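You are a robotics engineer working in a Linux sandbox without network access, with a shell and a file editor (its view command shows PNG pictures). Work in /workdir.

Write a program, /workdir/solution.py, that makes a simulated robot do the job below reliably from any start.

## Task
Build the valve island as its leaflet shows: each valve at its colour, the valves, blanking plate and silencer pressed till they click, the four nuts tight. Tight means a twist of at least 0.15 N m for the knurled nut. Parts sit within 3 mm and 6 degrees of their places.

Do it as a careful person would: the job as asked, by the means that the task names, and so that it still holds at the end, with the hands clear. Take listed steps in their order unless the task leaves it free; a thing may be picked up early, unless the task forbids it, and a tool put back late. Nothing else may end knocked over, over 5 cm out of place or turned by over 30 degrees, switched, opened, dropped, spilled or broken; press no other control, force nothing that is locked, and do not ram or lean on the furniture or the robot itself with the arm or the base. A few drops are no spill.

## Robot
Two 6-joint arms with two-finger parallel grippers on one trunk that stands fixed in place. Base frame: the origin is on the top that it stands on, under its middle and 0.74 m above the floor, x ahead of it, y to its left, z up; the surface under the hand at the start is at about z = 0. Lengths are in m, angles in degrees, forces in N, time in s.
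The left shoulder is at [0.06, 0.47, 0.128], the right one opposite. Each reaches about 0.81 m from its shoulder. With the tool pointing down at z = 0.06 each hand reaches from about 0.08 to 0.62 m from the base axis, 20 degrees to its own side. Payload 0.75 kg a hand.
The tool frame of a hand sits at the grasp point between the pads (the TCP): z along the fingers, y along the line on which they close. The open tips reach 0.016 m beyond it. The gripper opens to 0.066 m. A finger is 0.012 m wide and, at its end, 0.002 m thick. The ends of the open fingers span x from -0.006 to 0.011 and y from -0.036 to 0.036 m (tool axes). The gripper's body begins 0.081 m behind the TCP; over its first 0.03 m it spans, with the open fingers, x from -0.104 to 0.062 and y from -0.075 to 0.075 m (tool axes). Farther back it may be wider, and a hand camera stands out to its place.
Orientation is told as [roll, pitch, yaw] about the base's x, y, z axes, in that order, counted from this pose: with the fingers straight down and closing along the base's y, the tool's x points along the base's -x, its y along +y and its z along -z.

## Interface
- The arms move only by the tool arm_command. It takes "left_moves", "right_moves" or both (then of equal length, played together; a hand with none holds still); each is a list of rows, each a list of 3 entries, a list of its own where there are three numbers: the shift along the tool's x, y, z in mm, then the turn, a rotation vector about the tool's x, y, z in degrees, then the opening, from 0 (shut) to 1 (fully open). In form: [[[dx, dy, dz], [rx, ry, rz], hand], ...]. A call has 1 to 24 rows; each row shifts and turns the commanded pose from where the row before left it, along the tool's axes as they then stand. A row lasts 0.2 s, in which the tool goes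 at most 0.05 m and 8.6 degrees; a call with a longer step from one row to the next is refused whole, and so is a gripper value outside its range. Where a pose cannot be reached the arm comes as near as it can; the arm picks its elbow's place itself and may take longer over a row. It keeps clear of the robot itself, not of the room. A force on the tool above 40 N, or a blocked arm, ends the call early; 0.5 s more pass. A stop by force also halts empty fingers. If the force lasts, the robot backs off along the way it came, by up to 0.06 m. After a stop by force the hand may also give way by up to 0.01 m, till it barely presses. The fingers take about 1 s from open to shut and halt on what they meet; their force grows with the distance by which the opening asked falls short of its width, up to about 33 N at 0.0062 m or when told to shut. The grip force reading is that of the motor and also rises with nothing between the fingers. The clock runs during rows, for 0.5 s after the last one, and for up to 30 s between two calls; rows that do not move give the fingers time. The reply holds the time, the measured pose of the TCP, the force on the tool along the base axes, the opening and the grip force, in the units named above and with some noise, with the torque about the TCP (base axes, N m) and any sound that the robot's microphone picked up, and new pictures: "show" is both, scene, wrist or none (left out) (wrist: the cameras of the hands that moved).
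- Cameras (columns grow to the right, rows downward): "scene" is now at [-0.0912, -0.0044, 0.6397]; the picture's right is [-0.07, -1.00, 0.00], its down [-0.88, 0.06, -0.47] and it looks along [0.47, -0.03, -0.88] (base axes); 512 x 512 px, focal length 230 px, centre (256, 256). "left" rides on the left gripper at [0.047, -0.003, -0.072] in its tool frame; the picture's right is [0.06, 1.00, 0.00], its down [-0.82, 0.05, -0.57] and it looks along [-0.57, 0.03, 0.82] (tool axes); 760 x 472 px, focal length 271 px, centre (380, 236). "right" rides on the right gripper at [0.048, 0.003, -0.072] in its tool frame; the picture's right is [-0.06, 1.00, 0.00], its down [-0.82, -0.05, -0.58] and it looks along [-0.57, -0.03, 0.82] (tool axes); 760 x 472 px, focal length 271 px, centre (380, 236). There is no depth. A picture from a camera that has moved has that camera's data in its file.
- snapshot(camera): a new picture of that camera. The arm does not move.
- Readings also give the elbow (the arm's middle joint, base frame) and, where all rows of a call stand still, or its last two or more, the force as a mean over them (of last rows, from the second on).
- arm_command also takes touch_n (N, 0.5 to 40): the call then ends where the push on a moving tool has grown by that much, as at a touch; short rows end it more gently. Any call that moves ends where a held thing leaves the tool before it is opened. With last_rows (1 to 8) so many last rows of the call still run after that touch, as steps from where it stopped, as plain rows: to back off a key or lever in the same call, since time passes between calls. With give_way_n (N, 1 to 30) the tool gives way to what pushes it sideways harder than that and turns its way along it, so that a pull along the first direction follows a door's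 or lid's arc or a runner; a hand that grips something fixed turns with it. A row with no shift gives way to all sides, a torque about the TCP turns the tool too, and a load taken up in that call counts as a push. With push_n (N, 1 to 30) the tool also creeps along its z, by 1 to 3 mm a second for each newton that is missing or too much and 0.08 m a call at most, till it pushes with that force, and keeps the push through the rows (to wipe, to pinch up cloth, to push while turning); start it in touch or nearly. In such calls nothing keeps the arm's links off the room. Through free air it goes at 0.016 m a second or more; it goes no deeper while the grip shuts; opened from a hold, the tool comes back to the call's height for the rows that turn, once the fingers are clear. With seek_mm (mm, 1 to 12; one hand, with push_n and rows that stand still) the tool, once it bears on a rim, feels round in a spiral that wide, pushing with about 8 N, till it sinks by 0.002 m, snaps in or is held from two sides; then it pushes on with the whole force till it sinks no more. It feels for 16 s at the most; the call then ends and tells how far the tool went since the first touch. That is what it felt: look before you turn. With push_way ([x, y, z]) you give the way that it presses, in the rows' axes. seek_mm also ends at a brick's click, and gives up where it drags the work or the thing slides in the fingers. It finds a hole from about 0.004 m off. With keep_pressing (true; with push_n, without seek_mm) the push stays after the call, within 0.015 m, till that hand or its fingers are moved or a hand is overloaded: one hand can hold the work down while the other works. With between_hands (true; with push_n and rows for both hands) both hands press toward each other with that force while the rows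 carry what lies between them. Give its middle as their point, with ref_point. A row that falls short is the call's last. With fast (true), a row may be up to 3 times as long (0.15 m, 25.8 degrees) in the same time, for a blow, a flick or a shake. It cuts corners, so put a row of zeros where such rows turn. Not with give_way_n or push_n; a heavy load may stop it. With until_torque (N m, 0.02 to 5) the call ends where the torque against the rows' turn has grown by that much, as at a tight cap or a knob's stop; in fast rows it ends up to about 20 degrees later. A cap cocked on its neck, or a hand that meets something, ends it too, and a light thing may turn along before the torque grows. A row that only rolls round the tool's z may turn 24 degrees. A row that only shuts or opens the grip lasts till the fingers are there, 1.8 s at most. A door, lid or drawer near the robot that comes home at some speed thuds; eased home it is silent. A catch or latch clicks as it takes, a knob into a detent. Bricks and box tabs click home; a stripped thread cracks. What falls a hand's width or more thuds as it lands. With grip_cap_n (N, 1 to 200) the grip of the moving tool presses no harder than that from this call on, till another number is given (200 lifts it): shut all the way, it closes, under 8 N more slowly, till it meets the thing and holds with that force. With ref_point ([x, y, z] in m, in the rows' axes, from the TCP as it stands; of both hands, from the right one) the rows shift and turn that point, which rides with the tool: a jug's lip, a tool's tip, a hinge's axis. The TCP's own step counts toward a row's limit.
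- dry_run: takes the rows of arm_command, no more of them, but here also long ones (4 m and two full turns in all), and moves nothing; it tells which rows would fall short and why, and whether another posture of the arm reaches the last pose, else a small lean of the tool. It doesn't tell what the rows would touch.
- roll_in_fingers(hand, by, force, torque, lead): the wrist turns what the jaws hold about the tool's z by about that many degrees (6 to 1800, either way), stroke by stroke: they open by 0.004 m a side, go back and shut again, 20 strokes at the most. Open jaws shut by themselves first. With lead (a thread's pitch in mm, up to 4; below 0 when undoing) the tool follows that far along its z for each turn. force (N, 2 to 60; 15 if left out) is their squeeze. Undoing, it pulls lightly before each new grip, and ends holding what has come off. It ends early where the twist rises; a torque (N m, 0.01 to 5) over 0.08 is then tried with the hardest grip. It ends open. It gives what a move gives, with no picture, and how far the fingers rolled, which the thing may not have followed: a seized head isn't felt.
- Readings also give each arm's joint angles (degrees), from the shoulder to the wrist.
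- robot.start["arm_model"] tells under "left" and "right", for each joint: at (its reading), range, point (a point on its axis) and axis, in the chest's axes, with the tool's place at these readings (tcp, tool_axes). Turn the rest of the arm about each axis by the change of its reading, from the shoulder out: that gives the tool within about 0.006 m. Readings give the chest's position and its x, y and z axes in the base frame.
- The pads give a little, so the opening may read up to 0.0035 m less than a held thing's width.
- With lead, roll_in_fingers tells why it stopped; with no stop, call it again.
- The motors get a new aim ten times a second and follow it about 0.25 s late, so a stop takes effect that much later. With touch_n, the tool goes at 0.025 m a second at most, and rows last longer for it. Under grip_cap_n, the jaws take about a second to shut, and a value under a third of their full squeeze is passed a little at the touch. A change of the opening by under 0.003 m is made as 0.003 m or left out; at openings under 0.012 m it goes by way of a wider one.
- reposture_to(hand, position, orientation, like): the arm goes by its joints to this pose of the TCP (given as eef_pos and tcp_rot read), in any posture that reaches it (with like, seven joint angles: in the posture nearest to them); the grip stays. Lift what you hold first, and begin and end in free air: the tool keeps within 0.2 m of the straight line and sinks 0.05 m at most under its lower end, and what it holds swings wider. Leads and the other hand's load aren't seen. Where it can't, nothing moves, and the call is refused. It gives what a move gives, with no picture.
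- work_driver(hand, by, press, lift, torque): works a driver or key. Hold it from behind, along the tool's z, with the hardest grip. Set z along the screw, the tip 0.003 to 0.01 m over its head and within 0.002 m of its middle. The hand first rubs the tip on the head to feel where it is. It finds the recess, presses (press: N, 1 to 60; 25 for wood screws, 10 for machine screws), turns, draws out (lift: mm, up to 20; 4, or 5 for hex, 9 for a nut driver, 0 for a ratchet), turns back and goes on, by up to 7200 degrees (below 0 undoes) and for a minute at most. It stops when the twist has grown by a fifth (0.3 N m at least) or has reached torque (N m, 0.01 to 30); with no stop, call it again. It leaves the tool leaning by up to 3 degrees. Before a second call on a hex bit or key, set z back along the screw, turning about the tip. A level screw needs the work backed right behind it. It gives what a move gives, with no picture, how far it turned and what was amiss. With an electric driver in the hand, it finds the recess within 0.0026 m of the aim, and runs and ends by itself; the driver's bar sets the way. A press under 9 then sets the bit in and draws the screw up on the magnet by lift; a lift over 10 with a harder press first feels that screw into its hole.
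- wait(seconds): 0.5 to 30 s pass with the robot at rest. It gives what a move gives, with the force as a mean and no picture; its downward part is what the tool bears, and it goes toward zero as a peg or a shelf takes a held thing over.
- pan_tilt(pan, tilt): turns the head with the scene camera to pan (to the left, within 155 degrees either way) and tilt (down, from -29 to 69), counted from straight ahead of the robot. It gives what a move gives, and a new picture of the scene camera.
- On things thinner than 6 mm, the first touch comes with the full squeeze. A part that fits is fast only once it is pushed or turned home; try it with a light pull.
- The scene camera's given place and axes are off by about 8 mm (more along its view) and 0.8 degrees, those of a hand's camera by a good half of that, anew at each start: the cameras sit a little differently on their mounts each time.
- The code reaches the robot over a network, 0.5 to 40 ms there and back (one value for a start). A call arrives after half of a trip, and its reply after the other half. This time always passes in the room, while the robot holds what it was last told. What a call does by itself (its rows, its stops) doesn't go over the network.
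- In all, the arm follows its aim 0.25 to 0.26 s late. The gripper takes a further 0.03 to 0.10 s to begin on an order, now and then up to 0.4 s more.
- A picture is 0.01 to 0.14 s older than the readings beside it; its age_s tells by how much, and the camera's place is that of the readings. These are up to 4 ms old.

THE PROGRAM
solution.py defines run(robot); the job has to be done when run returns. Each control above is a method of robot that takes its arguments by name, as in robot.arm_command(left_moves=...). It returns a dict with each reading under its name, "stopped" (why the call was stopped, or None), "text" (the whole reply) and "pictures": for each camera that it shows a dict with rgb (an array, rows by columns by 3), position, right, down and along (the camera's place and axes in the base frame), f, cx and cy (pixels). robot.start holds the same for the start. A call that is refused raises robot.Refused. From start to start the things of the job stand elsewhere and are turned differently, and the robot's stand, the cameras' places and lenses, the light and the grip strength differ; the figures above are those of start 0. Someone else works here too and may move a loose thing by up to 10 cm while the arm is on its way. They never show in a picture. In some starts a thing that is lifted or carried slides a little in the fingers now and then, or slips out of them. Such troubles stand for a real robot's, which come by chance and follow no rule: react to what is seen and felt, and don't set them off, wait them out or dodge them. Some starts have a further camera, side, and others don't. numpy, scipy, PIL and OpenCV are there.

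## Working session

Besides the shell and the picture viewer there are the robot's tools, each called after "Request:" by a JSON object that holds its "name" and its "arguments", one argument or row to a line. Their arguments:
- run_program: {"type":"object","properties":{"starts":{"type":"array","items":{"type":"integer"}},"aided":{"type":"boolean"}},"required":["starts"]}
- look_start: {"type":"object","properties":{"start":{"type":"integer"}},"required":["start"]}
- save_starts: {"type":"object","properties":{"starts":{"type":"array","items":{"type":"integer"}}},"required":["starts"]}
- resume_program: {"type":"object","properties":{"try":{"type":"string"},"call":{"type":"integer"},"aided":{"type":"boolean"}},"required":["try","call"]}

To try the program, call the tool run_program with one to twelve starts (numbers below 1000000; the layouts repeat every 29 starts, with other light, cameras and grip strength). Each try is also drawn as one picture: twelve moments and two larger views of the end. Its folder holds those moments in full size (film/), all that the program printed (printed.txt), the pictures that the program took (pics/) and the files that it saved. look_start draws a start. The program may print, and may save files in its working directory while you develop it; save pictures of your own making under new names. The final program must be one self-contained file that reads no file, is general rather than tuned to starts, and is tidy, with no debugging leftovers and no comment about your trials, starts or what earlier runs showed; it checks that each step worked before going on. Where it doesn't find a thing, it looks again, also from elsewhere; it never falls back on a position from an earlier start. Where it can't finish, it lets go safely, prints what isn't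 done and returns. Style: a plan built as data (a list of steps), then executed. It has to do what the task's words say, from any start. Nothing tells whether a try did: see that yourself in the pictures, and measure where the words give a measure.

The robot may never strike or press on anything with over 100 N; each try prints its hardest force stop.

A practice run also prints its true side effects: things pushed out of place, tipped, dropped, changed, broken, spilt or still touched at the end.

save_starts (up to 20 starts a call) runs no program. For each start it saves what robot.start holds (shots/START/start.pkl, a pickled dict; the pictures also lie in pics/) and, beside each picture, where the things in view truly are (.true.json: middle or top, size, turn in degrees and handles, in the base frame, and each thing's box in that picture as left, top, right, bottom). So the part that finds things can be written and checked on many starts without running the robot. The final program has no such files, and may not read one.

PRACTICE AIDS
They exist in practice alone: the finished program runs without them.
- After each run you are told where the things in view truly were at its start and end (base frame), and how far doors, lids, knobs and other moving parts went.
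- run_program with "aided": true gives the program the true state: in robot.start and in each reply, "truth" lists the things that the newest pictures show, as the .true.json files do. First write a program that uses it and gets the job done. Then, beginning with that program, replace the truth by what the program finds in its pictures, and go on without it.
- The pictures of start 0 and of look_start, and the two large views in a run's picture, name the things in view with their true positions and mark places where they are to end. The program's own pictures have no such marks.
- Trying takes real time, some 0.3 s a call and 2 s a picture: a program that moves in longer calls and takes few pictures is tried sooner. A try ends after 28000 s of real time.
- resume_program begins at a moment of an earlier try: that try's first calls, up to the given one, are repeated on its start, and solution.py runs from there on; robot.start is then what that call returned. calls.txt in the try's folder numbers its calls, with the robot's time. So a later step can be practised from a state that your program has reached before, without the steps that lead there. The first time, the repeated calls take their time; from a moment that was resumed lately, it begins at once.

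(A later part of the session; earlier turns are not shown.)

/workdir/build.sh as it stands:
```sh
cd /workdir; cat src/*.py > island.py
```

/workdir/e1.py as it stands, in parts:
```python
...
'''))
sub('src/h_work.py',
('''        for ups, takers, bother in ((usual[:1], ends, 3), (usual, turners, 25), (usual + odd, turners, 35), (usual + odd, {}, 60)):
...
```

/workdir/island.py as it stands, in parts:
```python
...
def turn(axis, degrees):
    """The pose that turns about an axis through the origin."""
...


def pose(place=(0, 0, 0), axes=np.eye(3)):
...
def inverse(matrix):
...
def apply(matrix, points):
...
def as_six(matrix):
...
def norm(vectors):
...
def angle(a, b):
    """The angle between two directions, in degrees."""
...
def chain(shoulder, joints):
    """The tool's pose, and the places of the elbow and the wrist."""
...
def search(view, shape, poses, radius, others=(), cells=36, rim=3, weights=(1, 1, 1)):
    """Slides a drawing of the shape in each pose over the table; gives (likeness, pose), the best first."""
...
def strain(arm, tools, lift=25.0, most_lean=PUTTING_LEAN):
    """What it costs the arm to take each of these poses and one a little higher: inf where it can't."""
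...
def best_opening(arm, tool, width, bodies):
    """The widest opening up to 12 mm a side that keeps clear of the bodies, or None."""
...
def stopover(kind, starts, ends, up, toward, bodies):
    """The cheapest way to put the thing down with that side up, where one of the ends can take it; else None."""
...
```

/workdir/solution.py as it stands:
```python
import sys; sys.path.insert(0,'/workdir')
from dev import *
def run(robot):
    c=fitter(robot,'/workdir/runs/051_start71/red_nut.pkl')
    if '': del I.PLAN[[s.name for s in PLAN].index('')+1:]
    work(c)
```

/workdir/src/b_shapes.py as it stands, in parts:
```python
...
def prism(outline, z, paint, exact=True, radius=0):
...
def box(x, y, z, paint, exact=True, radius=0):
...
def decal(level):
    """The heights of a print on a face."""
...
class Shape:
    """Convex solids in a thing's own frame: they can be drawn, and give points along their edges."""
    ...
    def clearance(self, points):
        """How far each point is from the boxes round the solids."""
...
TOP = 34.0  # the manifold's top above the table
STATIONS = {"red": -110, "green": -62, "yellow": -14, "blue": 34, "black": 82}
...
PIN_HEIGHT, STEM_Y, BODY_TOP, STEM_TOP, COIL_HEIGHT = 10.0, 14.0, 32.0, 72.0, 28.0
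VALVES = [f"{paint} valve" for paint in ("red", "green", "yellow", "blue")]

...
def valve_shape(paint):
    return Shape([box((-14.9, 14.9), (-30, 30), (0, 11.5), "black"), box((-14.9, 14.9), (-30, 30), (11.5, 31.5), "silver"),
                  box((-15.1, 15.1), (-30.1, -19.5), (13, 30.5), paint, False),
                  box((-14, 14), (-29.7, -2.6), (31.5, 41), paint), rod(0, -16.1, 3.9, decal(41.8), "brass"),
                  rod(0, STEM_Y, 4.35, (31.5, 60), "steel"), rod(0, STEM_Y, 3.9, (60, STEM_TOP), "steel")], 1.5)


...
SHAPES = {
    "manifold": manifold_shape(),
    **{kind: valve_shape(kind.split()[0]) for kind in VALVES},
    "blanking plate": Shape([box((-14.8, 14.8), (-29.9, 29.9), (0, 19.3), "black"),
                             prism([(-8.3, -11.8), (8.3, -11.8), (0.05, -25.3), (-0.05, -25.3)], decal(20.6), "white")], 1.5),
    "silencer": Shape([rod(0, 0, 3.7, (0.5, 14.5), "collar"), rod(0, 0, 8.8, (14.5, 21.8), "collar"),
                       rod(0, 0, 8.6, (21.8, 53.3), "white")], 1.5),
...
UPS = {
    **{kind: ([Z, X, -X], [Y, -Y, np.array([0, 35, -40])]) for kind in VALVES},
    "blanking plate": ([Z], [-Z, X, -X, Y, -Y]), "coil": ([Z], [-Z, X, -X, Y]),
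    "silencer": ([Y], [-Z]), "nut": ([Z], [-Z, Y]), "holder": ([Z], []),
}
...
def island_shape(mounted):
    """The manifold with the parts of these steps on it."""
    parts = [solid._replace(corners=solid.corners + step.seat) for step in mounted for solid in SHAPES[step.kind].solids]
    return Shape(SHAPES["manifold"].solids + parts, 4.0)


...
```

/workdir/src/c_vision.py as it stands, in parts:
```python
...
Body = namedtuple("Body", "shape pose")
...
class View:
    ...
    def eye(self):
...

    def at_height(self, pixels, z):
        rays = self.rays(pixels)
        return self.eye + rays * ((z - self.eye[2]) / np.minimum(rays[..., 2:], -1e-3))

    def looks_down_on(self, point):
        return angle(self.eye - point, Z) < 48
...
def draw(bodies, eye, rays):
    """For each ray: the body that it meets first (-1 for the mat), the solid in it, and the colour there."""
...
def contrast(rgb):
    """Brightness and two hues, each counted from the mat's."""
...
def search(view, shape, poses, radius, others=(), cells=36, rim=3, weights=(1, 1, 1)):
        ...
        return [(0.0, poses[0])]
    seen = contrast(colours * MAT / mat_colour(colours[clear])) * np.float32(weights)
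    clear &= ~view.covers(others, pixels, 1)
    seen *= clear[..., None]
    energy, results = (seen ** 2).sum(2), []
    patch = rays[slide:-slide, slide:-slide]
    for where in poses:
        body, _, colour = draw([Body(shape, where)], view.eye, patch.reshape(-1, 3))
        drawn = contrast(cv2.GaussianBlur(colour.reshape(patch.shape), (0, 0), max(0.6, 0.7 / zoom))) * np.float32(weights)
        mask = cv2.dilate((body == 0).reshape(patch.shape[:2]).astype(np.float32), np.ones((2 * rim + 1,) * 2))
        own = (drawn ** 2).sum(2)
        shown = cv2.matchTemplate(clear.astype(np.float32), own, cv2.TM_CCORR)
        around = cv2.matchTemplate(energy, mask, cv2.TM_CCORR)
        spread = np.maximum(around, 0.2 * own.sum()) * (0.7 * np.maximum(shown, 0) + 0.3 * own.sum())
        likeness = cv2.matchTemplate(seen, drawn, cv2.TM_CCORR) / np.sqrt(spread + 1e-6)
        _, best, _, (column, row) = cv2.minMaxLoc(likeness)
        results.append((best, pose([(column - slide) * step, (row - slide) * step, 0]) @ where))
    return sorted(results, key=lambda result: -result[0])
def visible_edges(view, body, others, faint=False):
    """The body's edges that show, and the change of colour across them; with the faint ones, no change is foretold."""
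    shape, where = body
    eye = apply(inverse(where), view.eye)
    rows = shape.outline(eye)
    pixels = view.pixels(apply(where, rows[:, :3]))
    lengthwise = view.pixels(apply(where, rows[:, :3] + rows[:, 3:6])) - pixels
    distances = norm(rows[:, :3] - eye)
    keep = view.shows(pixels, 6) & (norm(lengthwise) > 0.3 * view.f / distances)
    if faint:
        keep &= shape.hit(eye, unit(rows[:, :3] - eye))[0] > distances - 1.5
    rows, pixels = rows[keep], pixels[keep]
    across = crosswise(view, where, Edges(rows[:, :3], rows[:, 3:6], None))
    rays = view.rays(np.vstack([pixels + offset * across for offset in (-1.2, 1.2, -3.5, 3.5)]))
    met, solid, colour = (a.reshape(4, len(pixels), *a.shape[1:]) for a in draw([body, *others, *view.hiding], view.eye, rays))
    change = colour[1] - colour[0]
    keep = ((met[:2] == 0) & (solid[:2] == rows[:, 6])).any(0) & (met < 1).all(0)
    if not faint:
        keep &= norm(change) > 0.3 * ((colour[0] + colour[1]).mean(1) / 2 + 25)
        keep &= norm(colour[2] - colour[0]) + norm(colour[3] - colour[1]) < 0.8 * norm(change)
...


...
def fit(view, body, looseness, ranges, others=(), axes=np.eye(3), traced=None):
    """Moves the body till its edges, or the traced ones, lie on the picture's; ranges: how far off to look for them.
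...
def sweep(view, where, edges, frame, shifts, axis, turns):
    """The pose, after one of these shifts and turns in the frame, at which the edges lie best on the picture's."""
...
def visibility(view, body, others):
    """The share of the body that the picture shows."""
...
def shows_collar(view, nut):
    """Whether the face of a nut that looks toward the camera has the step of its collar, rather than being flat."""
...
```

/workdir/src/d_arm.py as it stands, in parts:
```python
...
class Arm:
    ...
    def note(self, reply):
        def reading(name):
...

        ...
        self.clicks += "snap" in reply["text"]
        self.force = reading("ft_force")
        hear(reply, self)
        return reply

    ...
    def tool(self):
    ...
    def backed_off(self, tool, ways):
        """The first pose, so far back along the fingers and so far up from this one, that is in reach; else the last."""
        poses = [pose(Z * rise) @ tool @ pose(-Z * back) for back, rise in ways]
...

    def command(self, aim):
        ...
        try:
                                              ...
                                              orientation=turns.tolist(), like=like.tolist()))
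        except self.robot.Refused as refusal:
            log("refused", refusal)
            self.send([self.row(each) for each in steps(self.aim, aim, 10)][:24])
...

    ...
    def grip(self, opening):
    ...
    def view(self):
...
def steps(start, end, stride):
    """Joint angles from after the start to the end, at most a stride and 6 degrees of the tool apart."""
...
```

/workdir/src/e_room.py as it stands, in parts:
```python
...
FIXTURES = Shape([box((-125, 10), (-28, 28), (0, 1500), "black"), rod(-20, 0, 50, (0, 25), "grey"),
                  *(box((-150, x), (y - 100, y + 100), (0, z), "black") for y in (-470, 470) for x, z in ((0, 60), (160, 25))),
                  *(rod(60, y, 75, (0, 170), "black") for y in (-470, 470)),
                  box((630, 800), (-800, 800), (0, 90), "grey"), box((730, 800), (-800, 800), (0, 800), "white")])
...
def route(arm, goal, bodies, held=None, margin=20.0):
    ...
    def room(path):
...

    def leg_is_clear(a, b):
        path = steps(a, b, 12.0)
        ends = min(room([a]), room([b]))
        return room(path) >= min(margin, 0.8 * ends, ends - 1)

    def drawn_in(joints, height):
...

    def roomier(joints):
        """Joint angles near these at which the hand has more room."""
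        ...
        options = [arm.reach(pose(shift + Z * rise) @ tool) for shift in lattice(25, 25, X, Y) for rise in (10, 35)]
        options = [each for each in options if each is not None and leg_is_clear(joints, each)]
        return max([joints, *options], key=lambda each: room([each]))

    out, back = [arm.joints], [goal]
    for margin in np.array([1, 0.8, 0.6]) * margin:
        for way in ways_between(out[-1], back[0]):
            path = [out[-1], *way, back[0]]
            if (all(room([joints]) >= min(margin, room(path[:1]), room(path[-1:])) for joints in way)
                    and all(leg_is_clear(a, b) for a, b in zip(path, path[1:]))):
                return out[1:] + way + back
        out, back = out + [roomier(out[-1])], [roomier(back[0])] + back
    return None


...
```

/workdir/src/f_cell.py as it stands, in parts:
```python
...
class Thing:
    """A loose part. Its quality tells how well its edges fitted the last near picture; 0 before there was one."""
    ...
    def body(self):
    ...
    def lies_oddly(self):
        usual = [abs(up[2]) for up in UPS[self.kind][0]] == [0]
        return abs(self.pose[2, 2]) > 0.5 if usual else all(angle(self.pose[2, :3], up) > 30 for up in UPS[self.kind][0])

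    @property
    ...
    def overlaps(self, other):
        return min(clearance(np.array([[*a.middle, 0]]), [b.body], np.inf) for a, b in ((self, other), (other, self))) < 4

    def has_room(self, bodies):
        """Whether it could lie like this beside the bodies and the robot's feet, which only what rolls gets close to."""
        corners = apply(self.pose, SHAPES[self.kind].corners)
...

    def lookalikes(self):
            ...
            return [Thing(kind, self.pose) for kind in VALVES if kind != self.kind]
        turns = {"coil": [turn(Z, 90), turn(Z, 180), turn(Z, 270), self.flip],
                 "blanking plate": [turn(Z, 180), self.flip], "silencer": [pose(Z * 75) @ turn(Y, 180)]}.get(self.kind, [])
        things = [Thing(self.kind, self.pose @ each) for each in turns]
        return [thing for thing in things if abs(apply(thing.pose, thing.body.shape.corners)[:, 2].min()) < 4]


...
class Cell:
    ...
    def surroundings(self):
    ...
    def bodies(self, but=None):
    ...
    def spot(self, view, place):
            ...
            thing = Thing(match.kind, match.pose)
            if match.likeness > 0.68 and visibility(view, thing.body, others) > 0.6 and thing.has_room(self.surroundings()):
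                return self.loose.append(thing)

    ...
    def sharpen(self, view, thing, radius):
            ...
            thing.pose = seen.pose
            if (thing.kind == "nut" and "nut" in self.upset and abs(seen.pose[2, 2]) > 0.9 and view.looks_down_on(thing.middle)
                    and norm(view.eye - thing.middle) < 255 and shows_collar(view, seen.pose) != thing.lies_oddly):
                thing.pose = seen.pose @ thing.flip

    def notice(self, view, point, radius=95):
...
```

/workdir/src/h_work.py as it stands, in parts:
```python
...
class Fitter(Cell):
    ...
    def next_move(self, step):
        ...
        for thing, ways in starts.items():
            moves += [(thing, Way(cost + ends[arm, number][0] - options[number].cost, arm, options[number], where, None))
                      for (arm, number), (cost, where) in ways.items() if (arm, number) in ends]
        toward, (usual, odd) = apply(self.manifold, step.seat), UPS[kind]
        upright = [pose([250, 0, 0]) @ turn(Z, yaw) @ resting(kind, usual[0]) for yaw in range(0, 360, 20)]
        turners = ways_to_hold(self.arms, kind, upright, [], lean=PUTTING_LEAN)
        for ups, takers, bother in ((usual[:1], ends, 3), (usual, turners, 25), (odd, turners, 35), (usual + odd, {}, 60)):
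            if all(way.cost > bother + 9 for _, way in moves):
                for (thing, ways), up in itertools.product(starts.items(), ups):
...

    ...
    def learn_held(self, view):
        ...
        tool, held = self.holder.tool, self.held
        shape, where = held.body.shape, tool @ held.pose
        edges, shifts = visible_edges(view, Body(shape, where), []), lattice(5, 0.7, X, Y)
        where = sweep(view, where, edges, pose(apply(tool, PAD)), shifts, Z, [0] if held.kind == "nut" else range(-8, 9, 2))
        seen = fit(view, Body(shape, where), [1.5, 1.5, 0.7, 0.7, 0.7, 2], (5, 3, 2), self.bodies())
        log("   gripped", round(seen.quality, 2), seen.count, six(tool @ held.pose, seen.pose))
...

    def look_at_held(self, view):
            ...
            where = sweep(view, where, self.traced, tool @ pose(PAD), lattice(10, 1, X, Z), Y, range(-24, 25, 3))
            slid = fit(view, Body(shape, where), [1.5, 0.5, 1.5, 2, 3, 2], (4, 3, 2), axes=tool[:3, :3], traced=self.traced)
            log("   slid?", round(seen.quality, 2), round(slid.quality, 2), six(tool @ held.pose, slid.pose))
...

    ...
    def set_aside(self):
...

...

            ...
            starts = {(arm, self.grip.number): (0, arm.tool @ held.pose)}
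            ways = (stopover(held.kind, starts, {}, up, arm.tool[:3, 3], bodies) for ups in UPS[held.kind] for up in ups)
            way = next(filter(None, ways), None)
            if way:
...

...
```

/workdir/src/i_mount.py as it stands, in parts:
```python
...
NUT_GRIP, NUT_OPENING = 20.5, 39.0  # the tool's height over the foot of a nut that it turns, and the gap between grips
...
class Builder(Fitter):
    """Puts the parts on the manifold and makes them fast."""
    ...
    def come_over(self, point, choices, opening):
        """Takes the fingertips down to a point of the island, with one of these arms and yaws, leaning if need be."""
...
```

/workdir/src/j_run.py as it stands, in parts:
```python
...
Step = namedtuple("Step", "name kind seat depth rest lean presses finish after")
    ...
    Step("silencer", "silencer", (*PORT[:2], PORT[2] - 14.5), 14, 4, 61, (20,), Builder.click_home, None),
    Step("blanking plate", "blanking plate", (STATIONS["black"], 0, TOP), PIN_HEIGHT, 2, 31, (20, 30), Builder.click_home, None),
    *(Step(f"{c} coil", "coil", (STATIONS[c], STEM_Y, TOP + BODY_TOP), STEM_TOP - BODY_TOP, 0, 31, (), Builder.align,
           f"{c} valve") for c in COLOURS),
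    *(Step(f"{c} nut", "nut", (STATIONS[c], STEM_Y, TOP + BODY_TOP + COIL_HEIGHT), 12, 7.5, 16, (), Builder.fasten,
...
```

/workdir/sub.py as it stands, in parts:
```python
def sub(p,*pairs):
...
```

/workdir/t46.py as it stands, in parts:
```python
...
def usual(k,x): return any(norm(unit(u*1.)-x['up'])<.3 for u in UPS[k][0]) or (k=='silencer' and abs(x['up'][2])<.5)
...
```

```bash
cd /workdir && cat src/i_mount.py; cat dev.py
```

```text
# ---------------------------------------------------------------- mounting

# Where the fingertips press on a part that has not clicked yet, and how far apart they are for that.
PRESS_POINTS = {**{kind: ((0, 8, 31.5), 16) for kind in VALVES},
                "blanking plate": ((0, 0, 19.5), 14), "silencer": ((0, 0, 53.5), 0)}
PITCH, FREE_TURNS = 1.25, 5.5  # of the stems' thread, and how far a nut is sure to run on it before it bears
TIGHT, SNUG = 0.35, 0.22  # the twist in N m to which a nut is done up, and the one that will do if the fingers slip
COIL_PLAY = 12  # how far a coil can turn either way on its valve
NUT_GRIP, NUT_OPENING = 20.5, 39.0  # the tool's height over the foot of a nut that it turns, and the gap between grips


def next_shift(misses):
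    """Where beside its seat, as that is seen, a part is likeliest to go on after it did not at these places."""
    shifts = lattice(3.6, 0.4, X, Y)
    return shifts[np.argmin((norm(shifts) / 1.8) ** 2 + sum(3 * np.exp(-(norm(shifts - miss) / 1.1) ** 2) for miss in misses))]


class Builder(Fitter):
    """Puts the parts on the manifold and makes them fast."""

    def __init__(self, robot):
        super().__init__(robot)
        self.done, self.turns = [], {}
        self.head_turns = [(0, 60), (-10, 54), (10, 66)]

    def mount(self, step):
        if step not in self.mounted:
            self.put_on(step)
        step.finish(self, step)

    def look_at_island(self, view):
        """The island's pose as a hand's picture shows it."""
        shape = self.island.shape
        carried = [Body(self.held.body.shape, self.holder.tool @ self.held.pose)] if self.held else []

        def fitted(where):
            edges = visible_edges(view, Body(shape, where), carried)
            where = sweep(view, where, edges, pose(where[:3, 3]), lattice(7, 0.7, X, Y), Z, (-1, -0.5, 0, 0.5, 1))
            return fit(view, Body(shape, where), [1, 1, 0.5, 0.1, 0.1, 0.5], (3, 2, 2), carried)

        seen = fitted(self.manifold)
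        if seen.quality < 0.4:
            poses = [self.manifold @ turn(Z, yaw) for yaw in range(-8, 9, 2)]
            seen = fitted(search(view, shape, poses, 20, carried, cells=80)[0][1])
            log("   widely")
        log("   island", round(seen.quality, 2), seen.count, six(self.manifold, seen.pose))
        if seen.quality < 0.4:
            raise Trouble("the manifold is no longer where it was")
        if apart(seen.pose, self.manifold, [(-150, 0, TOP), (150, 0, TOP)]) > 2.2:
            self.manifold = level(seen.pose)
        return seen.pose

    def look_at_seat(self, step, like):
        """Measures the held part and its seat in one picture; gives the seat's pose."""
        self.check_grip()
        view = self.holder.view()
        self.look_at_held(view)
        seat = nearest_equivalent(step.kind, self.look_at_island(view) @ pose(step.seat), like)
        log("   rel", six(seat, self.holder.tool @ self.held.pose))
        return seat

    def offset(self, seat):
        """Where the held part is, counted from its seat."""
        return (inverse(seat) @ self.holder.tool @ self.held.pose)[:3, 3]

    def put_on(self, step):
        """Fetches the part and lets it down onto its seat; a part that clicks gets a first press there."""
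        arm = self.fetch(step)
        seats = self.seats(step)
        tools = np.array(seats) @ inverse(self.held.pose)
        cramped = [room_for(arm, tool, self.width + 8, self.bodies()) < 1.5 for tool in tools]
        seat = seats[np.argmin(strain(arm, tools, step.depth + 12) + 50 * np.array(cramped))]
        self.carry(seat, step.depth + 8)
        seat = self.look_at_seat(step, seat)
        arm.glide(seat @ pose(Z * (step.depth + 7)) @ inverse(self.held.pose))
        self.feel_for_seat(step, self.look_at_seat(step, seat))
        self.mounted.append(step)
        self.held, self.turns[step] = None, 0.0
        for force in step.presses:
            if not arm.clicks:
                arm.press(force)
        self.let_go()

    def feel_for_seat(self, step, seat):
        """Lets the part down, here and there beside the last try, till it goes as deep as it does without force."""
        def deep_enough(offset):
            """Where the part has twice been stopped higher than it could be, the heights are counted from there."""
            rim = sorted([step.depth] * 2 + [stop[2] for stop in stops])[-2]
            return offset[2] < step.rest + 2.2 + min(rim - step.depth, 2.5)

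        def is_on():
            return arm.clicks or deep_enough(self.offset(seat))

        arm, stops = self.holder, []
        for each in self.arms:
            each.clicks = 0
        for _ in range(12):
            shift = next_shift([stop * [1, 1, 0] for stop in stops if not deep_enough(stop)])
            arm.alight(seat @ pose(shift + Z * (step.depth + 4)) @ inverse(self.held.pose))
            log("   entry", six(seat, arm.tool @ self.held.pose))
            height = np.inf
            while self.offset(seat)[2] < height - 1.5 and not is_on():
                height = self.offset(seat)[2]
                arm.lower(height - step.rest + 5)
                log("   down", step.kind, six(seat, arm.tool @ self.held.pose))
                if self.offset(seat)[2] > step.depth - 3.5:
                    break
            if not is_on():
                seat = self.look_at_seat(step, seat)
            if is_on():
                self.check_grip()
                if not arm.clicks and self.offset(seat)[2] < step.rest - 3.5:
                    raise Trouble(f"the {step.kind} goes down too far")
                return
            stops.append(self.offset(seat))
            arm.rise(max(step.depth + 6 - self.offset(seat)[2], 5))
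        arm.failures.append(arm.tool)
        raise Trouble(f"the {step.kind} doesn't go onto its seat")

    def sightings(self, step):
        """By how many degrees a mounted part is turned on its seat, in each of up to four pictures that show it there."""
        point, shape = apply(self.manifold, step.seat), SHAPES[step.kind]
        for count in range(4):
            at_hand = not count and norm(self.holder.tool[:3, 3] - point) < 150
            arm = self.holder if at_hand else self.look_from_above(point, self.arms)
            if arm:
                view = arm.view()
                island = self.look_at_island(view)
                seat, others = island @ pose(step.seat), [self.island_without(step)._replace(pose=island)]
                seen = fit_on_seat(view, Body(shape, seat), others, COIL_PLAY * (step.kind == "coil"))
                score = seen.quality + presence(view, Body(shape, seen.pose), others)
                log("   present", round(seen.quality, 2), round(score, 2), six(seat, seen.pose)[5])
                if score > 1.1:
                    yield heading(seat[:3, :3].T @ seen.pose[:3, 0])

    def check_in_place(self, step):
        if next(self.sightings(step), None) is None:
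            self.mounted.remove(step)
            raise Trouble(f"the {step.kind} is not on its seat")

    def is_askew(self, coil, allowed):
        """Whether the first picture of a coil, and then most of them, show it turned by more than is allowed."""
        sightings = self.sightings(coil)
        first = next(sightings, None)
        if first is None:
            self.check_in_place(coil)
        return first is not None and abs(first) > allowed and abs(np.median([first, *sightings])) > allowed

    def square_up(self, coil):
        """Turns a coil into line with its valve by closing the fingers on its sides."""
        seat, options = self.manifold @ pose(coil.seat), grips("coil")
        ways = ways_to_hold(self.arms, "coil", [seat], self.bodies(), lean=coil.lean)
        keys = [key for key in ways if options[key[1]].steady]
        if not keys:
            raise Trouble("no hand can get at the coil")
        arm, number = min(keys, key=lambda key: ways[key][0])
        tool, self.width = seat @ options[number].pose, options[number].width
        self.come_to(arm, tool, best_opening(arm, tool, self.width, self.bodies()))
        arm.grip(0)
        log("   squared", arm.gap, arm.twist)
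        arm.relax()
        self.let_go()

    def align(self, coil):
        for _ in range(3):
            if not self.is_askew(coil, 2.5):
                return
            self.square_up(coil)
        raise Trouble("the coil stays askew")

    def fasten(self, step):
        """Tightens a nut, and does so again if the coil under it has to be put right."""
        coil = next(other for other in self.mounted if other.name == step.after)
        self.screw_tight(step)
        for allowed in (3.5, 4, 5):
            if not self.is_askew(coil, allowed):
                return
            self.ease(step)
            self.square_up(coil)
            self.screw_tight(step)
        raise Trouble("the coil turns with the nut")

    def come_to(self, arm, tool, opening):
        """Takes the hand down to a pose at the island, after a look from above; gives the island's pose as seen."""
        self.holder = arm
        arm.grip(opening)
        self.hover(arm, tool, [(0, 45), (0, 25)])
        tool = inverse(self.manifold) @ tool
        island = self.look_at_island(arm.view())
        arm.glide(pose(Z * 8) @ island @ tool)
        arm.alight(island @ tool, 0.9)
        return island

    def come_over(self, point, choices, opening):
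        """Takes the fingertips down to a point of the island, with one of these arms and yaws, leaning if need be."""
        tips, bodies, ways = apply(self.manifold, point), self.bodies(), []
        for (arm, yaw), lean in itertools.product(choices, (0, 10, 20, 30)):
            axes = tool_axes(yaw, lean, heading(tips - arm.shoulder[:3, 3]))
            tool = pose(tips - axes @ TIPS, axes)
            if np.isfinite(strain(arm, tool)) and room_for(arm, tool, opening, bodies) > 1:
                ways.append((float(strain(arm, tool)), arm, tool))
        if not ways:
            raise Trouble("no hand can get at the part")
        _, arm, tool = min(ways, key=lambda way: way[0])
        return self.come_to(arm, tool, opening)

    def click_home(self, step):
        """Presses on the part with the fingertips, harder and harder, unless it has clicked already."""
        if any(arm.clicks for arm in self.arms):
            return
        point, opening = PRESS_POINTS[step.kind]
        yaws = [heading(self.manifold[:3, 1]) + flip for flip in (0, 180)]
        self.come_over(np.add(step.seat, point) + Z * (step.rest + 4), list(itertools.product(self.arms, yaws)), opening)
        arm = self.holder
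        arm.lower(12)
        for force in (25, 33, 41, 48, 55):
            if not arm.clicks:
                arm.press(force)
        arm.rise(45)
        if not arm.clicks:
            self.check_in_place(step)
            raise Trouble(f"the {step.kind} doesn't click")

    def wrist_room(self, arm, place):
        """The longest run of angles of the last joint through which the upright hand can turn at this place."""
        joints, bodies = backward(arm.shoulder, pose(place, FINGERS_DOWN)), self.surroundings()

        def clear(degrees):
            turned = np.r_[joints[:5], math.radians(degrees)]
            return slack(turned) > 0 and clearance(arm_balls(arm, turned, NUT_OPENING), bodies) > 15

        runs = [list(run) for free, run in itertools.groupby(range(-155, 156, 5), clear) if free]
        return [(degrees, math.degrees(joints[5]) - degrees) for degrees in max(runs, key=len, default=[])]

    def come_to_nut(self, step):
        """Takes an upright hand to a nut; gives its seat, and the least and the most angle of the last joint there."""
        place = apply(self.manifold, step.seat) + Z * (step.rest + NUT_GRIP)
        rooms = {arm: self.wrist_room(arm, place) for arm in self.arms}
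        enough = max(14, *(0.6 * len(room) for room in rooms.values()))
        choices = [(arm, yaw) for arm, room in rooms.items() if len(room) > enough for _, yaw in room[2:-2:3]]
        tips = np.add(step.seat, Z * (self.nut_height(step) + NUT_GRIP - TIPS[2]))
        seat, self.width = self.come_over(tips, choices, NUT_OPENING) @ pose(step.seat), SHAPES["nut"].size[0]
        self.holder.glide(self.round_nut(step, seat))
        return seat, rooms[self.holder][0][0], rooms[self.holder][-1][0]

    def round_nut(self, step, seat):
        """The pose of the hand, turned as it is now, in which it grips the nut."""
        yaw = heading(-self.holder.tool[:3, 0])
        return pose(seat[:3, 3] + Z * (self.nut_height(step) + NUT_GRIP), tool_axes(yaw))

    def grip_nut(self, step, seat, wrist):
        """Turns the open hand over the nut till its last joint has that angle, centres it and grips; gives the seat."""
        arm = self.holder
        arm.rise(5)
        arm.roll(wrist - arm.wrist)
        seat = self.look_at_nut(step, seat)
        arm.alight(self.round_nut(step, seat), 0.5)
        arm.grip(0)
        if not -4 < arm.gap - self.width < 3:
            self.let_go()
            self.check_in_place(step)
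            raise Trouble("the fingers don't find the nut")
        return seat

    def screw_tight(self, step):
        """Runs the nut down stroke by stroke till it is tight, and is seen to be down on the coil."""
        seat, least, most = self.come_to_nut(step)
        arm = self.holder
        for _ in range(12 * 310 // (most - least) + 3):
            seat = self.grip_nut(step, seat, least)
            tight = self.stroke(step, most)
            arm.relax()
            arm.grip(NUT_OPENING)
            if tight:
                arm.rise(5)
                seat = self.look_at_nut(step, seat)
                if self.nut_height(step) < 3:
                    return self.let_go()
        raise Trouble("the nut turns without getting tight")

    def ease(self, step):
        """Undoes a nut by a part of a turn."""
        seat, least, most = self.come_to_nut(step)
        self.grip_nut(step, seat, most)
        back = min(120, most - least)
        self.holder.roll(-back, pause=2)
        self.turns[step] -= back / 360
        self.holder.relax()
        self.let_go()

    def nut_height(self, step):
        """How far a nut is above its seat, going by the turns that it has had."""
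        return max(step.rest - PITCH * self.turns[step], 0)

    def look_at_nut(self, step, seat):
        """The seat's pose, from where the nut shows above it. A nut that has not followed the turns is counted anew."""
        view, others, shape = self.holder.view(), [self.island_without(step)], SHAPES["nut"]
        above = pose(Z * self.nut_height(step))
        edges = visible_edges(view, Body(shape, above @ seat), others, faint=True)
        rough = sweep(view, above @ seat, edges, seat, lattice(4, 0.5, X, Y), Z, [0])
        nut = fit(view, Body(shape, rough), [1.5, 1.5, 0.05, 0.1, 0.1, 0.1], (3, 2), others, traced=edges)
        free = fit(view, Body(shape, nut.pose), [4, 4, 6, 0.1, 0.1, 0.1], (4, 3, 2), others, traced=edges)
        log("   nut", round(nut.quality, 2), six(above @ seat, nut.pose)[:2], round((free.pose - nut.pose)[2, 3], 1),
            (inverse(self.holder.tool) @ nut.pose)[:3, 3])
        if (free.pose - nut.pose)[2, 3] > 4 and self.turns[step] > 3:
            self.turns[step] = max(step.rest - (free.pose - seat)[2, 3], 0) / PITCH
            nut, above = free, pose(Z * (free.pose - seat)[2, 3])
        return inverse(above) @ nut.pose

    def stroke(self, step, most):
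        """Turns the nut, briskly while it is sure to run free and else in small steps; tells whether it got tight."""
        arm, gap, twists = self.holder, self.holder.gap, [0.0]
        brisk = min(most - arm.wrist, 360 * (FREE_TURNS - self.turns[step]))
        while most - arm.wrist > 10 and arm.gap > max(gap - 1.3, self.width - 4):
            before = arm.wrist
            if brisk > 15:
                arm.roll(brisk, until_torque=0.12)
                brisk = 0
            else:
                arm.roll(14 if twists[-1] < 0.13 else 6, pause=3)
                twists.append(arm.twist)
            self.turns[step] += (arm.wrist - before) / 360
            log("   stroke", round(self.turns[step], 2), round(arm.twist, 2), arm.tool[:3, 3].round(1), round(arm.gap, 1))
            if twists[-1] > TIGHT or sum(twist > SNUG for twist in twists) > 3:
                return True
        return False

    def prepare(self):
        """Finds the manifold, measures the arms on it and takes stock of the table."""
        view = self.overview()
        self.find_manifold(view)
        self.find_leaflet(view)
        self.measure_arms()
        view = self.overview()
        self.correct_head(view)
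        self.find_leaflet(view)
        self.survey(view)

    def start_over(self):
        """Frees the hands and turns the head, to see the table from another side."""
        self.free_hands()
        pan, tilt = self.head_turns[0]
        self.head_turns = self.head_turns[1:] + self.head_turns[:1]
        self.robot.pan_tilt(pan=pan, tilt=tilt)

    def recover(self):
        """Frees the hands after a trouble and takes stock of the table anew."""
        self.free_hands()
        view = self.overview()
        before = self.manifold
        self.find_manifold(view)
        if apart(before, self.manifold, self.island.shape.corners) < 7:
            self.manifold = before
        self.survey(view)
import os; os.environ['OMP_NUM_THREADS']='1'; os.environ['OPENBLAS_NUM_THREADS']='1'
import pickle,json,glob,sys,time
import island as I
from island import *
from mont import mont
np.set_printoptions(linewidth=200,suppress=True,precision=2)
def overlay(view,bodies,others=(),scale=3,pad=25,gamma=0.75,size=None,text=None,traced=None):
    pts=np.vstack([apply(b.pose,(traced or visible_edges(view,b,[o for o in list(bodies)+list(others) if o is not b])).points) for b in bodies])
    px=view.pixels(pts); H,W=view.rgb.shape[:2]
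    allp=px if len(px) else view.pixels(apply(bodies[0].pose,bodies[0].shape.middle))[None]
    lo=np.clip(allp.min(0)-pad,0,[W-20,H-20]).astype(int); hi=np.clip(allp.max(0)+pad,lo+20,[W,H]).astype(int)
    im=(255*(view.rgb[lo[1]:hi[1],lo[0]:hi[0],::-1]/255.)**gamma).astype(np.uint8)
    if size: scale=min(size[0]/im.shape[1],size[1]/im.shape[0])
    im=cv2.resize(im,None,fx=scale,fy=scale,interpolation=cv2.INTER_CUBIC)
    for p in px: cv2.circle(im,tuple(np.round(((p-lo+0.5)*scale-0.5)*4).astype(int)),5,(255,0,255),-1,cv2.LINE_AA,2)
    if text: cv2.putText(im,text,(2,12),0,0.45,(0,255,255),1)
    return im
def read_tool(o,h): return pose(np.array(o[h+'_eef_pos'])*1000,Rotation.from_euler('xyz',o[h+'_tcp_rot'],degrees=True).as_matrix()@FINGERS_DOWN)
def read_q(o,h): return np.radians(np.delete(o[h+'_joint angles'],2))*JOINT_SIGNS[h]
def truth_of(o): return o.get('truth') or []
class _Any(tuple):
    def __new__(cls,*a): return tuple.__new__(cls,a)
    name=property(lambda s:s[0])
class _U(pickle.Unpickler):
    def find_class(self,m,n):
        if n in('Grip','Step'): return _Any
        if n.startswith('Builder.'): return None
        return super().find_class(m,n)
def uload(f): return _U(open(f,'rb') if isinstance(f,str) else f).load()
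def dump(cell,name='state.pkl'):
    r=cell.robot; cell.robot=None
    for a in cell.arms: a.robot=None
    pickle.dump(cell,open(name,'wb')); cell.robot=r
    for a in cell.arms: a.robot=r
def load(robot,name):
    cell=pickle.load(open(name,'rb')); cell.robot=robot
    for a in cell.arms:
        if a.shoulder.ndim==1: a.shoulder=pose(a.shoulder)
        a.robot=robot; a.note(robot.start)
    return cell
def load_pic(path):
    j=json.load(open(path[:-4]+'.json')); j['rgb']=cv2.imread(path)[...,::-1].copy(); return j
def offline(state):
    c=uload(state); c.mounted=[STEP[s.name] for s in c.mounted]
    for a in c.arms:
        if a.shoulder.ndim==1: a.shoulder=pose(a.shoulder)
    return c
def view_of(c,path,gap=66):
    p=load_pic(path); side=path[:-4].split('_')[-1]
    if side=='scene': return View(p,c.head_error@told_camera(p))
    arm=[a for a in c.arms if a.side==side][0]
    read=backward(SHOULDER[side],told_camera(p)@inverse(arm.told_mount))
    tool=forward(arm.shoulder,read+arm.offsets)
    return View(p,tool@arm.mount,Body(fingers_shape(gap),tool))
def render(view,bodies,step=2):
    H,W=view.rgb.shape[:2]; px=np.stack(np.meshgrid(np.arange(0,W,step),np.arange(0,H,step)),-1).astype(float)
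    return draw(bodies,view.eye,view.rays(px.reshape(-1,2)))[2].reshape(px.shape[0],px.shape[1],3)[...,::-1].astype(np.uint8)
def tile(ims,cols=3,size=(400,400)):
    out=[]
    for im in ims:
        s=min(size[0]/im.shape[1],size[1]/im.shape[0]); im=cv2.resize(im,None,fx=s,fy=s,interpolation=cv2.INTER_AREA if s<1 else cv2.INTER_CUBIC)[:size[1],:size[0]]
        out.append(cv2.copyMakeBorder(im,0,size[1]-im.shape[0],0,size[0]-im.shape[1],0))
    while len(out)%cols: out.append(np.zeros_like(out[0]))
    return np.vstack([np.hstack(out[i:i+cols]) for i in range(0,len(out),cols)])
def tru(r,c,name,high=False):
    for t in truth_of(r):
        if name in t['name'] and (not high or t['centre'][2]>.04): log('   truth',t['name'],{k:v for k,v in t.items() if k in('centre','yaw','tilt','foot_top_z')})
def jac(arm,q=None):
    tool,pts,ax=chain(arm.shoulder,arm.joints if q is None else q)
    return np.vstack([np.cross(ax,tool[:3,3]-pts).T/1000,ax.T])
def torque(arm,r):
    return jac(arm).T@np.r_[r[arm.side+'_ft_force'],r[arm.side+'_moment']]

VIEWS=[]
def record(c):
    import copy
    old=Arm.view; ov=Cell.overview
    def state(): return dict(manifold=c.manifold,leaflet=c.leaflet,mounted=list(c.mounted),loose=[copy.copy(t) for t in c.loose],held=copy.copy(c.held),traced=getattr(c,'traced',None))
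    def keep(v,side,gap):
        arm=[a for a in c.arms if a.side==side]
        with open('views.pkl','ab') as f: pickle.dump(dict(read=arm and arm[0].read,side=side,camera=v.camera,f=v.f,gap=gap,tool=v.hiding[0].pose if v.hiding else None,sum=int(v.rgb.sum()),**state()),f)
        VIEWS.append(1); log('#view',len(VIEWS)-1,side); return v
    Arm.view=lambda self: keep(old(self),self.side,self.gap)
    Cell.overview=lambda self: keep(ov(self),'scene',0)
def recorded(run):
    rows=[]
    with open(run+'/views.pkl','rb') as f:
        while True:
            try: rows.append(uload(f)); rows[-1]['mounted']=[STEP[s.name] for s in rows[-1]['mounted']]
            except EOFError: break
    files=sorted(glob.glob(run+'/pics/*.png'),key=lambda p:int(os.path.basename(p).split('_')[0]))[-len(rows):]
    for r,p in zip(rows,files): r['path']=p
    return rows
def replay(row):
    p=load_pic(row['path']); assert int(p['rgb'].sum())==row['sum'],row['path']
    v=View(p,row['camera'],None if row['tool'] is None else Body(fingers_shape(row['gap']),row['tool']))
    c=Builder.__new__(Builder); c.upset=set()
    import copy,types
    for k in ('manifold','leaflet','mounted','loose','held'): setattr(c,k,copy.deepcopy(row[k]))
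    c.holder=types.SimpleNamespace(tool=row['tool']); c.traced=row.get('traced')
    return c,v
STEP={s.name:s for s in PLAN}
def fitter(robot,path):
    c=uload(path); c.__class__=Builder; c.upset=getattr(c,'upset',set()); c.troubles=0; c.turns={STEP[k.name]:v for k,v in getattr(c,'turns',{}).items()}; c.done=[STEP[s.name] for s in getattr(c,'done',c.mounted)]; c.looks=getattr(c,'looks',[]); c.last_place=getattr(c,'last_place',c.manifold[:3,3]); c.mounted=[STEP[s.name] for s in c.mounted]; c.robot=robot
    for a in c.arms:
        if a.shoulder.ndim==1: a.shoulder=pose(a.shoulder)
        a.clicks=0; a.trim=np.zeros(6); a.failures=getattr(a,'failures',[]); a.robot=robot; a.note(robot.start)
    record(c); return c
def mark(c,name):
    dump(c,name+'.pkl'); log('MARK',name,c.robot.wait(seconds=.5)['time_s'])

LIMIT=[14]
def hook(c,name):
    if name=='begin': record(c)
    elif name=='trouble':
        c.troubles=getattr(c,'troubles',0)+1
        if c.troubles>=LIMIT[0]: raise SystemExit('too many troubles')
    else: mark(c,name.replace(' ','_'))
I.hook=hook
```

```bash
cd /workdir && cp -r src src_052 && cat sub.py && python - <<'E'
from sub import sub
sub('src/d_arm.py',('''        self.force = reading("ft_force")\n''','''        self.force = reading("ft_force")  # dev\n'''),
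 ('''except self.robot.Refused as refusal:
            log("refused", refusal)''','''except self.robot.Refused:
            log("refused")'''))
E
cat > strip.py <<'E'
import ast,glob,re,sys
parts=[open(f).read().strip('\n') for f in sorted(glob.glob('/workdir/src/*.py')) if 'z_log' not in f]
text='\n\n\n'.join(parts)+'\n'
drop=set()
for node in ast.walk(ast.parse(text)):
    if isinstance(node,ast.Expr) and isinstance(node.value,ast.Call) and getattr(node.value.func,'id','') in('log','say','hear','hook'):
        drop|=set(range(node.lineno,node.end_lineno+1))
lines=[l for i,l in enumerate(text.split('\n'),1) if i not in drop and not l.endswith('# dev')]
text='\n'.join(lines)
tree=ast.parse(text)
open(sys.argv[1] if len(sys.argv)>1 else '/workdir/solution.py','w').write(text)
names={}
for n in ast.walk(tree):
    if isinstance(n,ast.Name) and isinstance(n.ctx,ast.Load): names[n.id]=1
    if isinstance(n,ast.Attribute) and isinstance(n.ctx,ast.Load): names[n.attr]=1
for n in ast.walk(tree):
    nm=n.name if isinstance(n,(ast.FunctionDef,ast.ClassDef)) else n.id if isinstance(n,ast.Name) and isinstance(n.ctx,ast.Store) else n.attr if isinstance(n,ast.Attribute) and isinstance(n.ctx,ast.Store) else None
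    if nm and nm not in names and nm not in('_','run','__init__'): print('unused',nm,n.lineno)
for w in('log','say','six(','hear','hook','open('): 
    for i,l in enumerate(lines,1):
        if re.search(r'(?<![\w.])'+re.escape(w)+(r'\b' if w[-1]!='(' else ''),l): print('left',i,l.strip()[:80])
print(len(lines),'lines;',sum(len(l)>120 for l in lines),'over 120')
E
python strip.py final_try.py; awk 'length>120{print FILENAME":"FNR": "length}' src/[a-j]*.py | tr '\n' ' '; python -m pyflakes final_try.py 2>&1 | head -3
```

```text
def sub(p,*pairs):
    s=open(p).read()
    for a,b in pairs:
        assert s.count(a)>=1,(p,a); s=s.replace(a,b)
    open(p,'w').write(s)
unused at_height 378
2085 lines; 23 over 120
src/b_shapes.py:148: 123 src/b_shapes.py:165: 126 src/b_shapes.py:197: 121 src/c_vision.py:120: 123 src/c_vision.py:146: 127 src/d_arm.py:68: 121 src/e_room.py:4: 127 src/f_cell.py:20: 121 src/f_cell.py:28: 122 src/f_cell.py:31: 121 src/f_cell.py:41: 123 src/f_cell.py:215: 124 src/f_cell.py:234: 133 src/f_cell.py:248: 127 src/h_work.py:20: 121 src/h_work.py:25: 123 src/h_work.py:48: 132 src/h_work.py:86: 135 src/h_work.py:126: 124 src/h_work.py:140: 124 src/h_work.py:176: 121 src/i_mount.py:17: 127 src/i_mount.py:123: 122 src/i_mount.py:215: 121 src/i_mount.py:325: 122 src/j_run.py:14: 129 
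python3.13: No module named pyflakes
```

```bash
cd /workdir && python - <<'E'
from sub import sub
sub('src/b_shapes.py',
('''    return Shape([box((-14.9, 14.9), (-30, 30), (0, 11.5), "black"), box((-14.9, 14.9), (-30, 30), (11.5, 31.5), "silver"),
''','''    return Shape([box((-14.9, 14.9), (-30, 30), (0, 11.5), "black"),
                  box((-14.9, 14.9), (-30, 30), (11.5, 31.5), "silver"),
'''),
('''    "blanking plate": Shape([box((-14.8, 14.8), (-29.9, 29.9), (0, 19.3), "black"),
                             prism([(-8.3, -11.8), (8.3, -11.8), (0.05, -25.3), (-0.05, -25.3)], decal(20.6), "white")], 1.5),
''','''    "blanking plate": Shape([box((-14.8, 14.8), (-29.9, 29.9), (0, 19.3), "black"),
                             prism(ARROW, decal(20.6), "white")], 1.5),
'''),
('''VALVES = [f"{paint} valve"''','''ARROW = [(-8.3, -11.8), (8.3, -11.8), (0.05, -25.3), (-0.05, -25.3)]  # printed on the blanking plate
VALVES = [f"{paint} valve"'''),
('''    parts = [solid._replace(corners=solid.corners + step.seat) for step in mounted for solid in SHAPES[step.kind].solids]
''','''    parts = [solid._replace(corners=solid.corners + step.seat)
             for step in mounted for solid in SHAPES[step.kind].solids]
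'''))
sub('src/c_vision.py',
('''        drawn = contrast(cv2.GaussianBlur(colour.reshape(patch.shape), (0, 0), max(0.6, 0.7 / zoom))) * np.float32(weights)
''','''        blurred = cv2.GaussianBlur(colour.reshape(patch.shape), (0, 0), max(0.6, 0.7 / zoom))
        drawn = contrast(blurred) * np.float32(weights)
'''),
('''    met, solid, colour = (a.reshape(4, len(pixels), *a.shape[1:]) for a in draw([body, *others, *view.hiding], view.eye, rays))
''','''    drawing = draw([body, *others, *view.hiding], view.eye, rays)
    met, solid, colour = (a.reshape(4, len(pixels), *a.shape[1:]) for a in drawing)
'''),
('''    def at_height(self, pixels, z):
        rays = self.rays(pixels)
        return self.eye + rays * ((z - self.eye[2]) / np.minimum(rays[..., 2:], -1e-3))

''',''))
sub('src/d_arm.py',('"""The first pose, so far back along the fingers and so far up from this one, that is in reach; else the last."""','"""The first pose, so far back along the fingers and so far up, that is in reach; else the last one."""'))
sub('src/e_room.py',('''                  *(box((-150, x), (y - 100, y + 100), (0, z), "black") for y in (-470, 470) for x, z in ((0, 60), (160, 25))),
''','''                  *(box((-150, 0), (y - 100, y + 100), (0, 60), "black") for y in (-470, 470)),
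                  *(box((-150, 160), (y - 100, y + 100), (0, 25), "black") for y in (-470, 470)),
'''),
('''    def leg_is_clear(a, b):
        path = steps(a, b, 12.0)
        ends = min(room([a]), room([b]))
        return room(path) >= min(margin, 0.8 * ends, ends - 1)
''','''    def leg_is_clear(a, b, needed):
        ends = min(room([a]), room([b]))
        return room(steps(a, b, 12.0)) >= min(needed, 0.8 * ends, ends - 1)
'''),
('''    def roomier(joints):''','''    def roomier(joints, needed):'''),
('''leg_is_clear(joints, each)]''','''leg_is_clear(joints, each, needed)]'''),
('''    for margin in np.array([1, 0.8, 0.6]) * margin:''','''    for needed in np.array([1, 0.8, 0.6]) * margin:'''),
('''>= min(margin, room(path[:1]), room(path[-1:]))''','''>= min(needed, room(path[:1]), room(path[-1:]))'''),
('''all(leg_is_clear(a, b) for a, b''','''all(leg_is_clear(a, b, needed) for a, b'''),
('''out + [roomier(out[-1])], [roomier(back[0])] + back''','''out + [roomier(out[-1], needed)], [roomier(back[0], needed)] + back'''))
sub('src/f_cell.py',
('''        usual = [abs(up[2]) for up in UPS[self.kind][0]] == [0]
        return abs(self.pose[2, 2]) > 0.5 if usual else all(angle(self.pose[2, :3], up) > 30 for up in UPS[self.kind][0])
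''','''        if self.kind == "silencer":
            return abs(self.pose[2, 2]) > 0.5
        return all(angle(self.pose[2, :3], up) > 30 for up in UPS[self.kind][0])
'''),
('''        return min(clearance(np.array([[*a.middle, 0]]), [b.body], np.inf) for a, b in ((self, other), (other, self))) < 4
''','''        pairs = (self, other), (other, self)
        return min(clearance(np.array([[*a.middle, 0]]), [b.body], np.inf) for a, b in pairs) < 4
'''),
('''"""Whether it could lie like this beside the bodies and the robot's feet, which only what rolls gets close to."""''','''"""Whether it could lie like this beside the bodies and the robot's feet; only what rolls gets near those."""'''),
('''        turns = {"coil": [turn(Z, 90), turn(Z, 180), turn(Z, 270), self.flip],
                 "blanking plate": [turn(Z, 180), self.flip], "silencer": [pose(Z * 75) @ turn(Y, 180)]}.get(self.kind, [])
        things = [Thing(self.kind, self.pose @ each) for each in turns]
''','''        turns = {"coil": [turn(Z, 90), turn(Z, 180), turn(Z, 270), self.flip],
                 "blanking plate": [turn(Z, 180), self.flip], "silencer": [pose(Z * 75) @ turn(Y, 180)]}
        things = [Thing(self.kind, self.pose @ each) for each in turns.get(self.kind, [])]
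'''),
('''            if match.likeness > 0.68 and visibility(view, thing.body, others) > 0.6 and thing.has_room(self.surroundings()):
''','''            if (match.likeness > 0.68 and visibility(view, thing.body, others) > 0.6
                    and thing.has_room(self.surroundings())):
'''),
('''            if (thing.kind == "nut" and "nut" in self.upset and abs(seen.pose[2, 2]) > 0.9 and view.looks_down_on(thing.middle)
                    and norm(view.eye - thing.middle) < 255 and shows_collar(view, seen.pose) != thing.lies_oddly):
                thing.pose = seen.pose @ thing.flip
''','''            in_doubt = thing.kind == "nut" and "nut" in self.upset and abs(seen.pose[2, 2]) > 0.9
            plain = view.looks_down_on(thing.middle) and norm(view.eye - thing.middle) < 255
            if in_doubt and plain and shows_collar(view, seen.pose) != thing.lies_oddly:
                thing.pose = seen.pose @ thing.flip
'''))
sub('src/h_work.py',
('''            moves += [(thing, Way(cost + ends[arm, number][0] - options[number].cost, arm, options[number], where, None))
                      for (arm, number), (cost, where) in ways.items() if (arm, number) in ends]
''','''            for (arm, number), (cost, where) in ways.items():
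                if (arm, number) in ends:
                    cost += ends[arm, number][0] - options[number].cost
                    moves.append((thing, Way(cost, arm, options[number], where, None)))
'''),
('''        for ups, takers, bother in ((usual[:1], ends, 3), (usual, turners, 25), (odd, turners, 35), (usual + odd, {}, 60)):
''','''        detours = [(usual[:1], ends, 3), (usual, turners, 25), (odd, turners, 35), (usual + odd, {}, 60)]
        for ups, takers, bother in detours:
'''),
('''                if norm(as_six(inverse(way.start) @ seen.pose)[3:]) < 0.4 and np.isfinite(strain(way.arm, tool, 20, TAKING_LEAN + 5)) \\
                        and best_opening(way.arm, tool, way.grip.width, self.bodies(but=seen)):
''','''                if (norm(as_six(inverse(way.start) @ seen.pose)[3:]) < 0.4
                        and np.isfinite(strain(way.arm, tool, 20, TAKING_LEAN + 5))
                        and best_opening(way.arm, tool, way.grip.width, self.bodies(but=seen))):
'''),
('''        where = sweep(view, where, edges, pose(apply(tool, PAD)), shifts, Z, [0] if held.kind == "nut" else range(-8, 9, 2))
''','''        turns = [0] if held.kind == "nut" else range(-8, 9, 2)
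        where = sweep(view, where, edges, pose(apply(tool, PAD)), shifts, Z, turns)
'''),
('''        shape, where = held.body.shape, tool @ held.pose
        seen = fit(view, Body(shape, where), [1, 0.3, 1, 0.5, 1.5, 0.5], (3, 2), axes=tool[:3, :3], traced=self.traced)
''','''        shape, where, axes = held.body.shape, tool @ held.pose, tool[:3, :3]
        seen = fit(view, Body(shape, where), [1, 0.3, 1, 0.5, 1.5, 0.5], (3, 2), axes=axes, traced=self.traced)
'''),
('''(4, 3, 2), axes=tool[:3, :3], traced=self.traced)''','''(4, 3, 2), axes=axes, traced=self.traced)'''),
('''            ways = (stopover(held.kind, starts, {}, up, arm.tool[:3, 3], bodies) for ups in UPS[held.kind] for up in ups)
''','''            ups = itertools.chain(*UPS[held.kind])
            ways = (stopover(held.kind, starts, {}, up, arm.tool[:3, 3], bodies) for up in ups)
'''))
sub('src/i_mount.py',
('''    return shifts[np.argmin((norm(shifts) / 1.8) ** 2 + sum(3 * np.exp(-(norm(shifts - miss) / 1.1) ** 2) for miss in misses))]
''','''    tried = sum(3 * np.exp(-(norm(shifts - miss) / 1.1) ** 2) for miss in misses)
    return shifts[np.argmin((norm(shifts) / 1.8) ** 2 + tried)]
'''),
('"""By how many degrees a mounted part is turned on its seat, in each of up to four pictures that show it there."""','"""By how many degrees a part is turned on its seat, in each of up to four pictures that show it there."""'),
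('''        self.come_over(np.add(step.seat, point) + Z * (step.rest + 4), list(itertools.product(self.arms, yaws)), opening)
''','''        tips = np.add(step.seat, point) + Z * (step.rest + 4)
        self.come_over(tips, list(itertools.product(self.arms, yaws)), opening)
'''),
('''import_dummy''','') if False else ('''NUT_GRIP, NUT_OPENING = 20.5''','''NUT_GRIP, NUT_OPENING = 20.5'''))
sub('src/j_run.py',('''    Step("blanking plate", "blanking plate", (STATIONS["black"], 0, TOP), PIN_HEIGHT, 2, 31, (20, 30), Builder.click_home, None),
''','''    Step("blanking plate", "blanking plate", (STATIONS["black"], 0, TOP), PIN_HEIGHT, 2, 31, (20, 30),
         Builder.click_home, None),
'''))
E
cat >> strip.py <<'E'
for f in ast.walk(tree):
    if isinstance(f,ast.FunctionDef):
        st={n.id for n in ast.walk(f) if isinstance(n,ast.Name) and isinstance(n.ctx,ast.Store)}|{a.arg for a in f.args.args}
        ld={n.id for n in ast.walk(f) if isinstance(n,ast.Name) and isinstance(n.ctx,ast.Load)}
        if st-ld-{'_','self'}: print('local unused',f.name,st-ld-{'_','self'})
E
python strip.py final_try.py; awk 'length>120{print FNR": "$0}' final_try.py; grep -n "at_height" *.py | head -5; grep -l "^import\|^from" final_try.py; python -c "import final_try"
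```

```text
2099 lines; 0 over 120
island.py:378:    def at_height(self, pixels, z):
final_try.py
```

```bash
cd /workdir && sh build.sh && python strip.py solution.py && cp solution.py final_053.py
```

```text
2099 lines; 0 over 120
```

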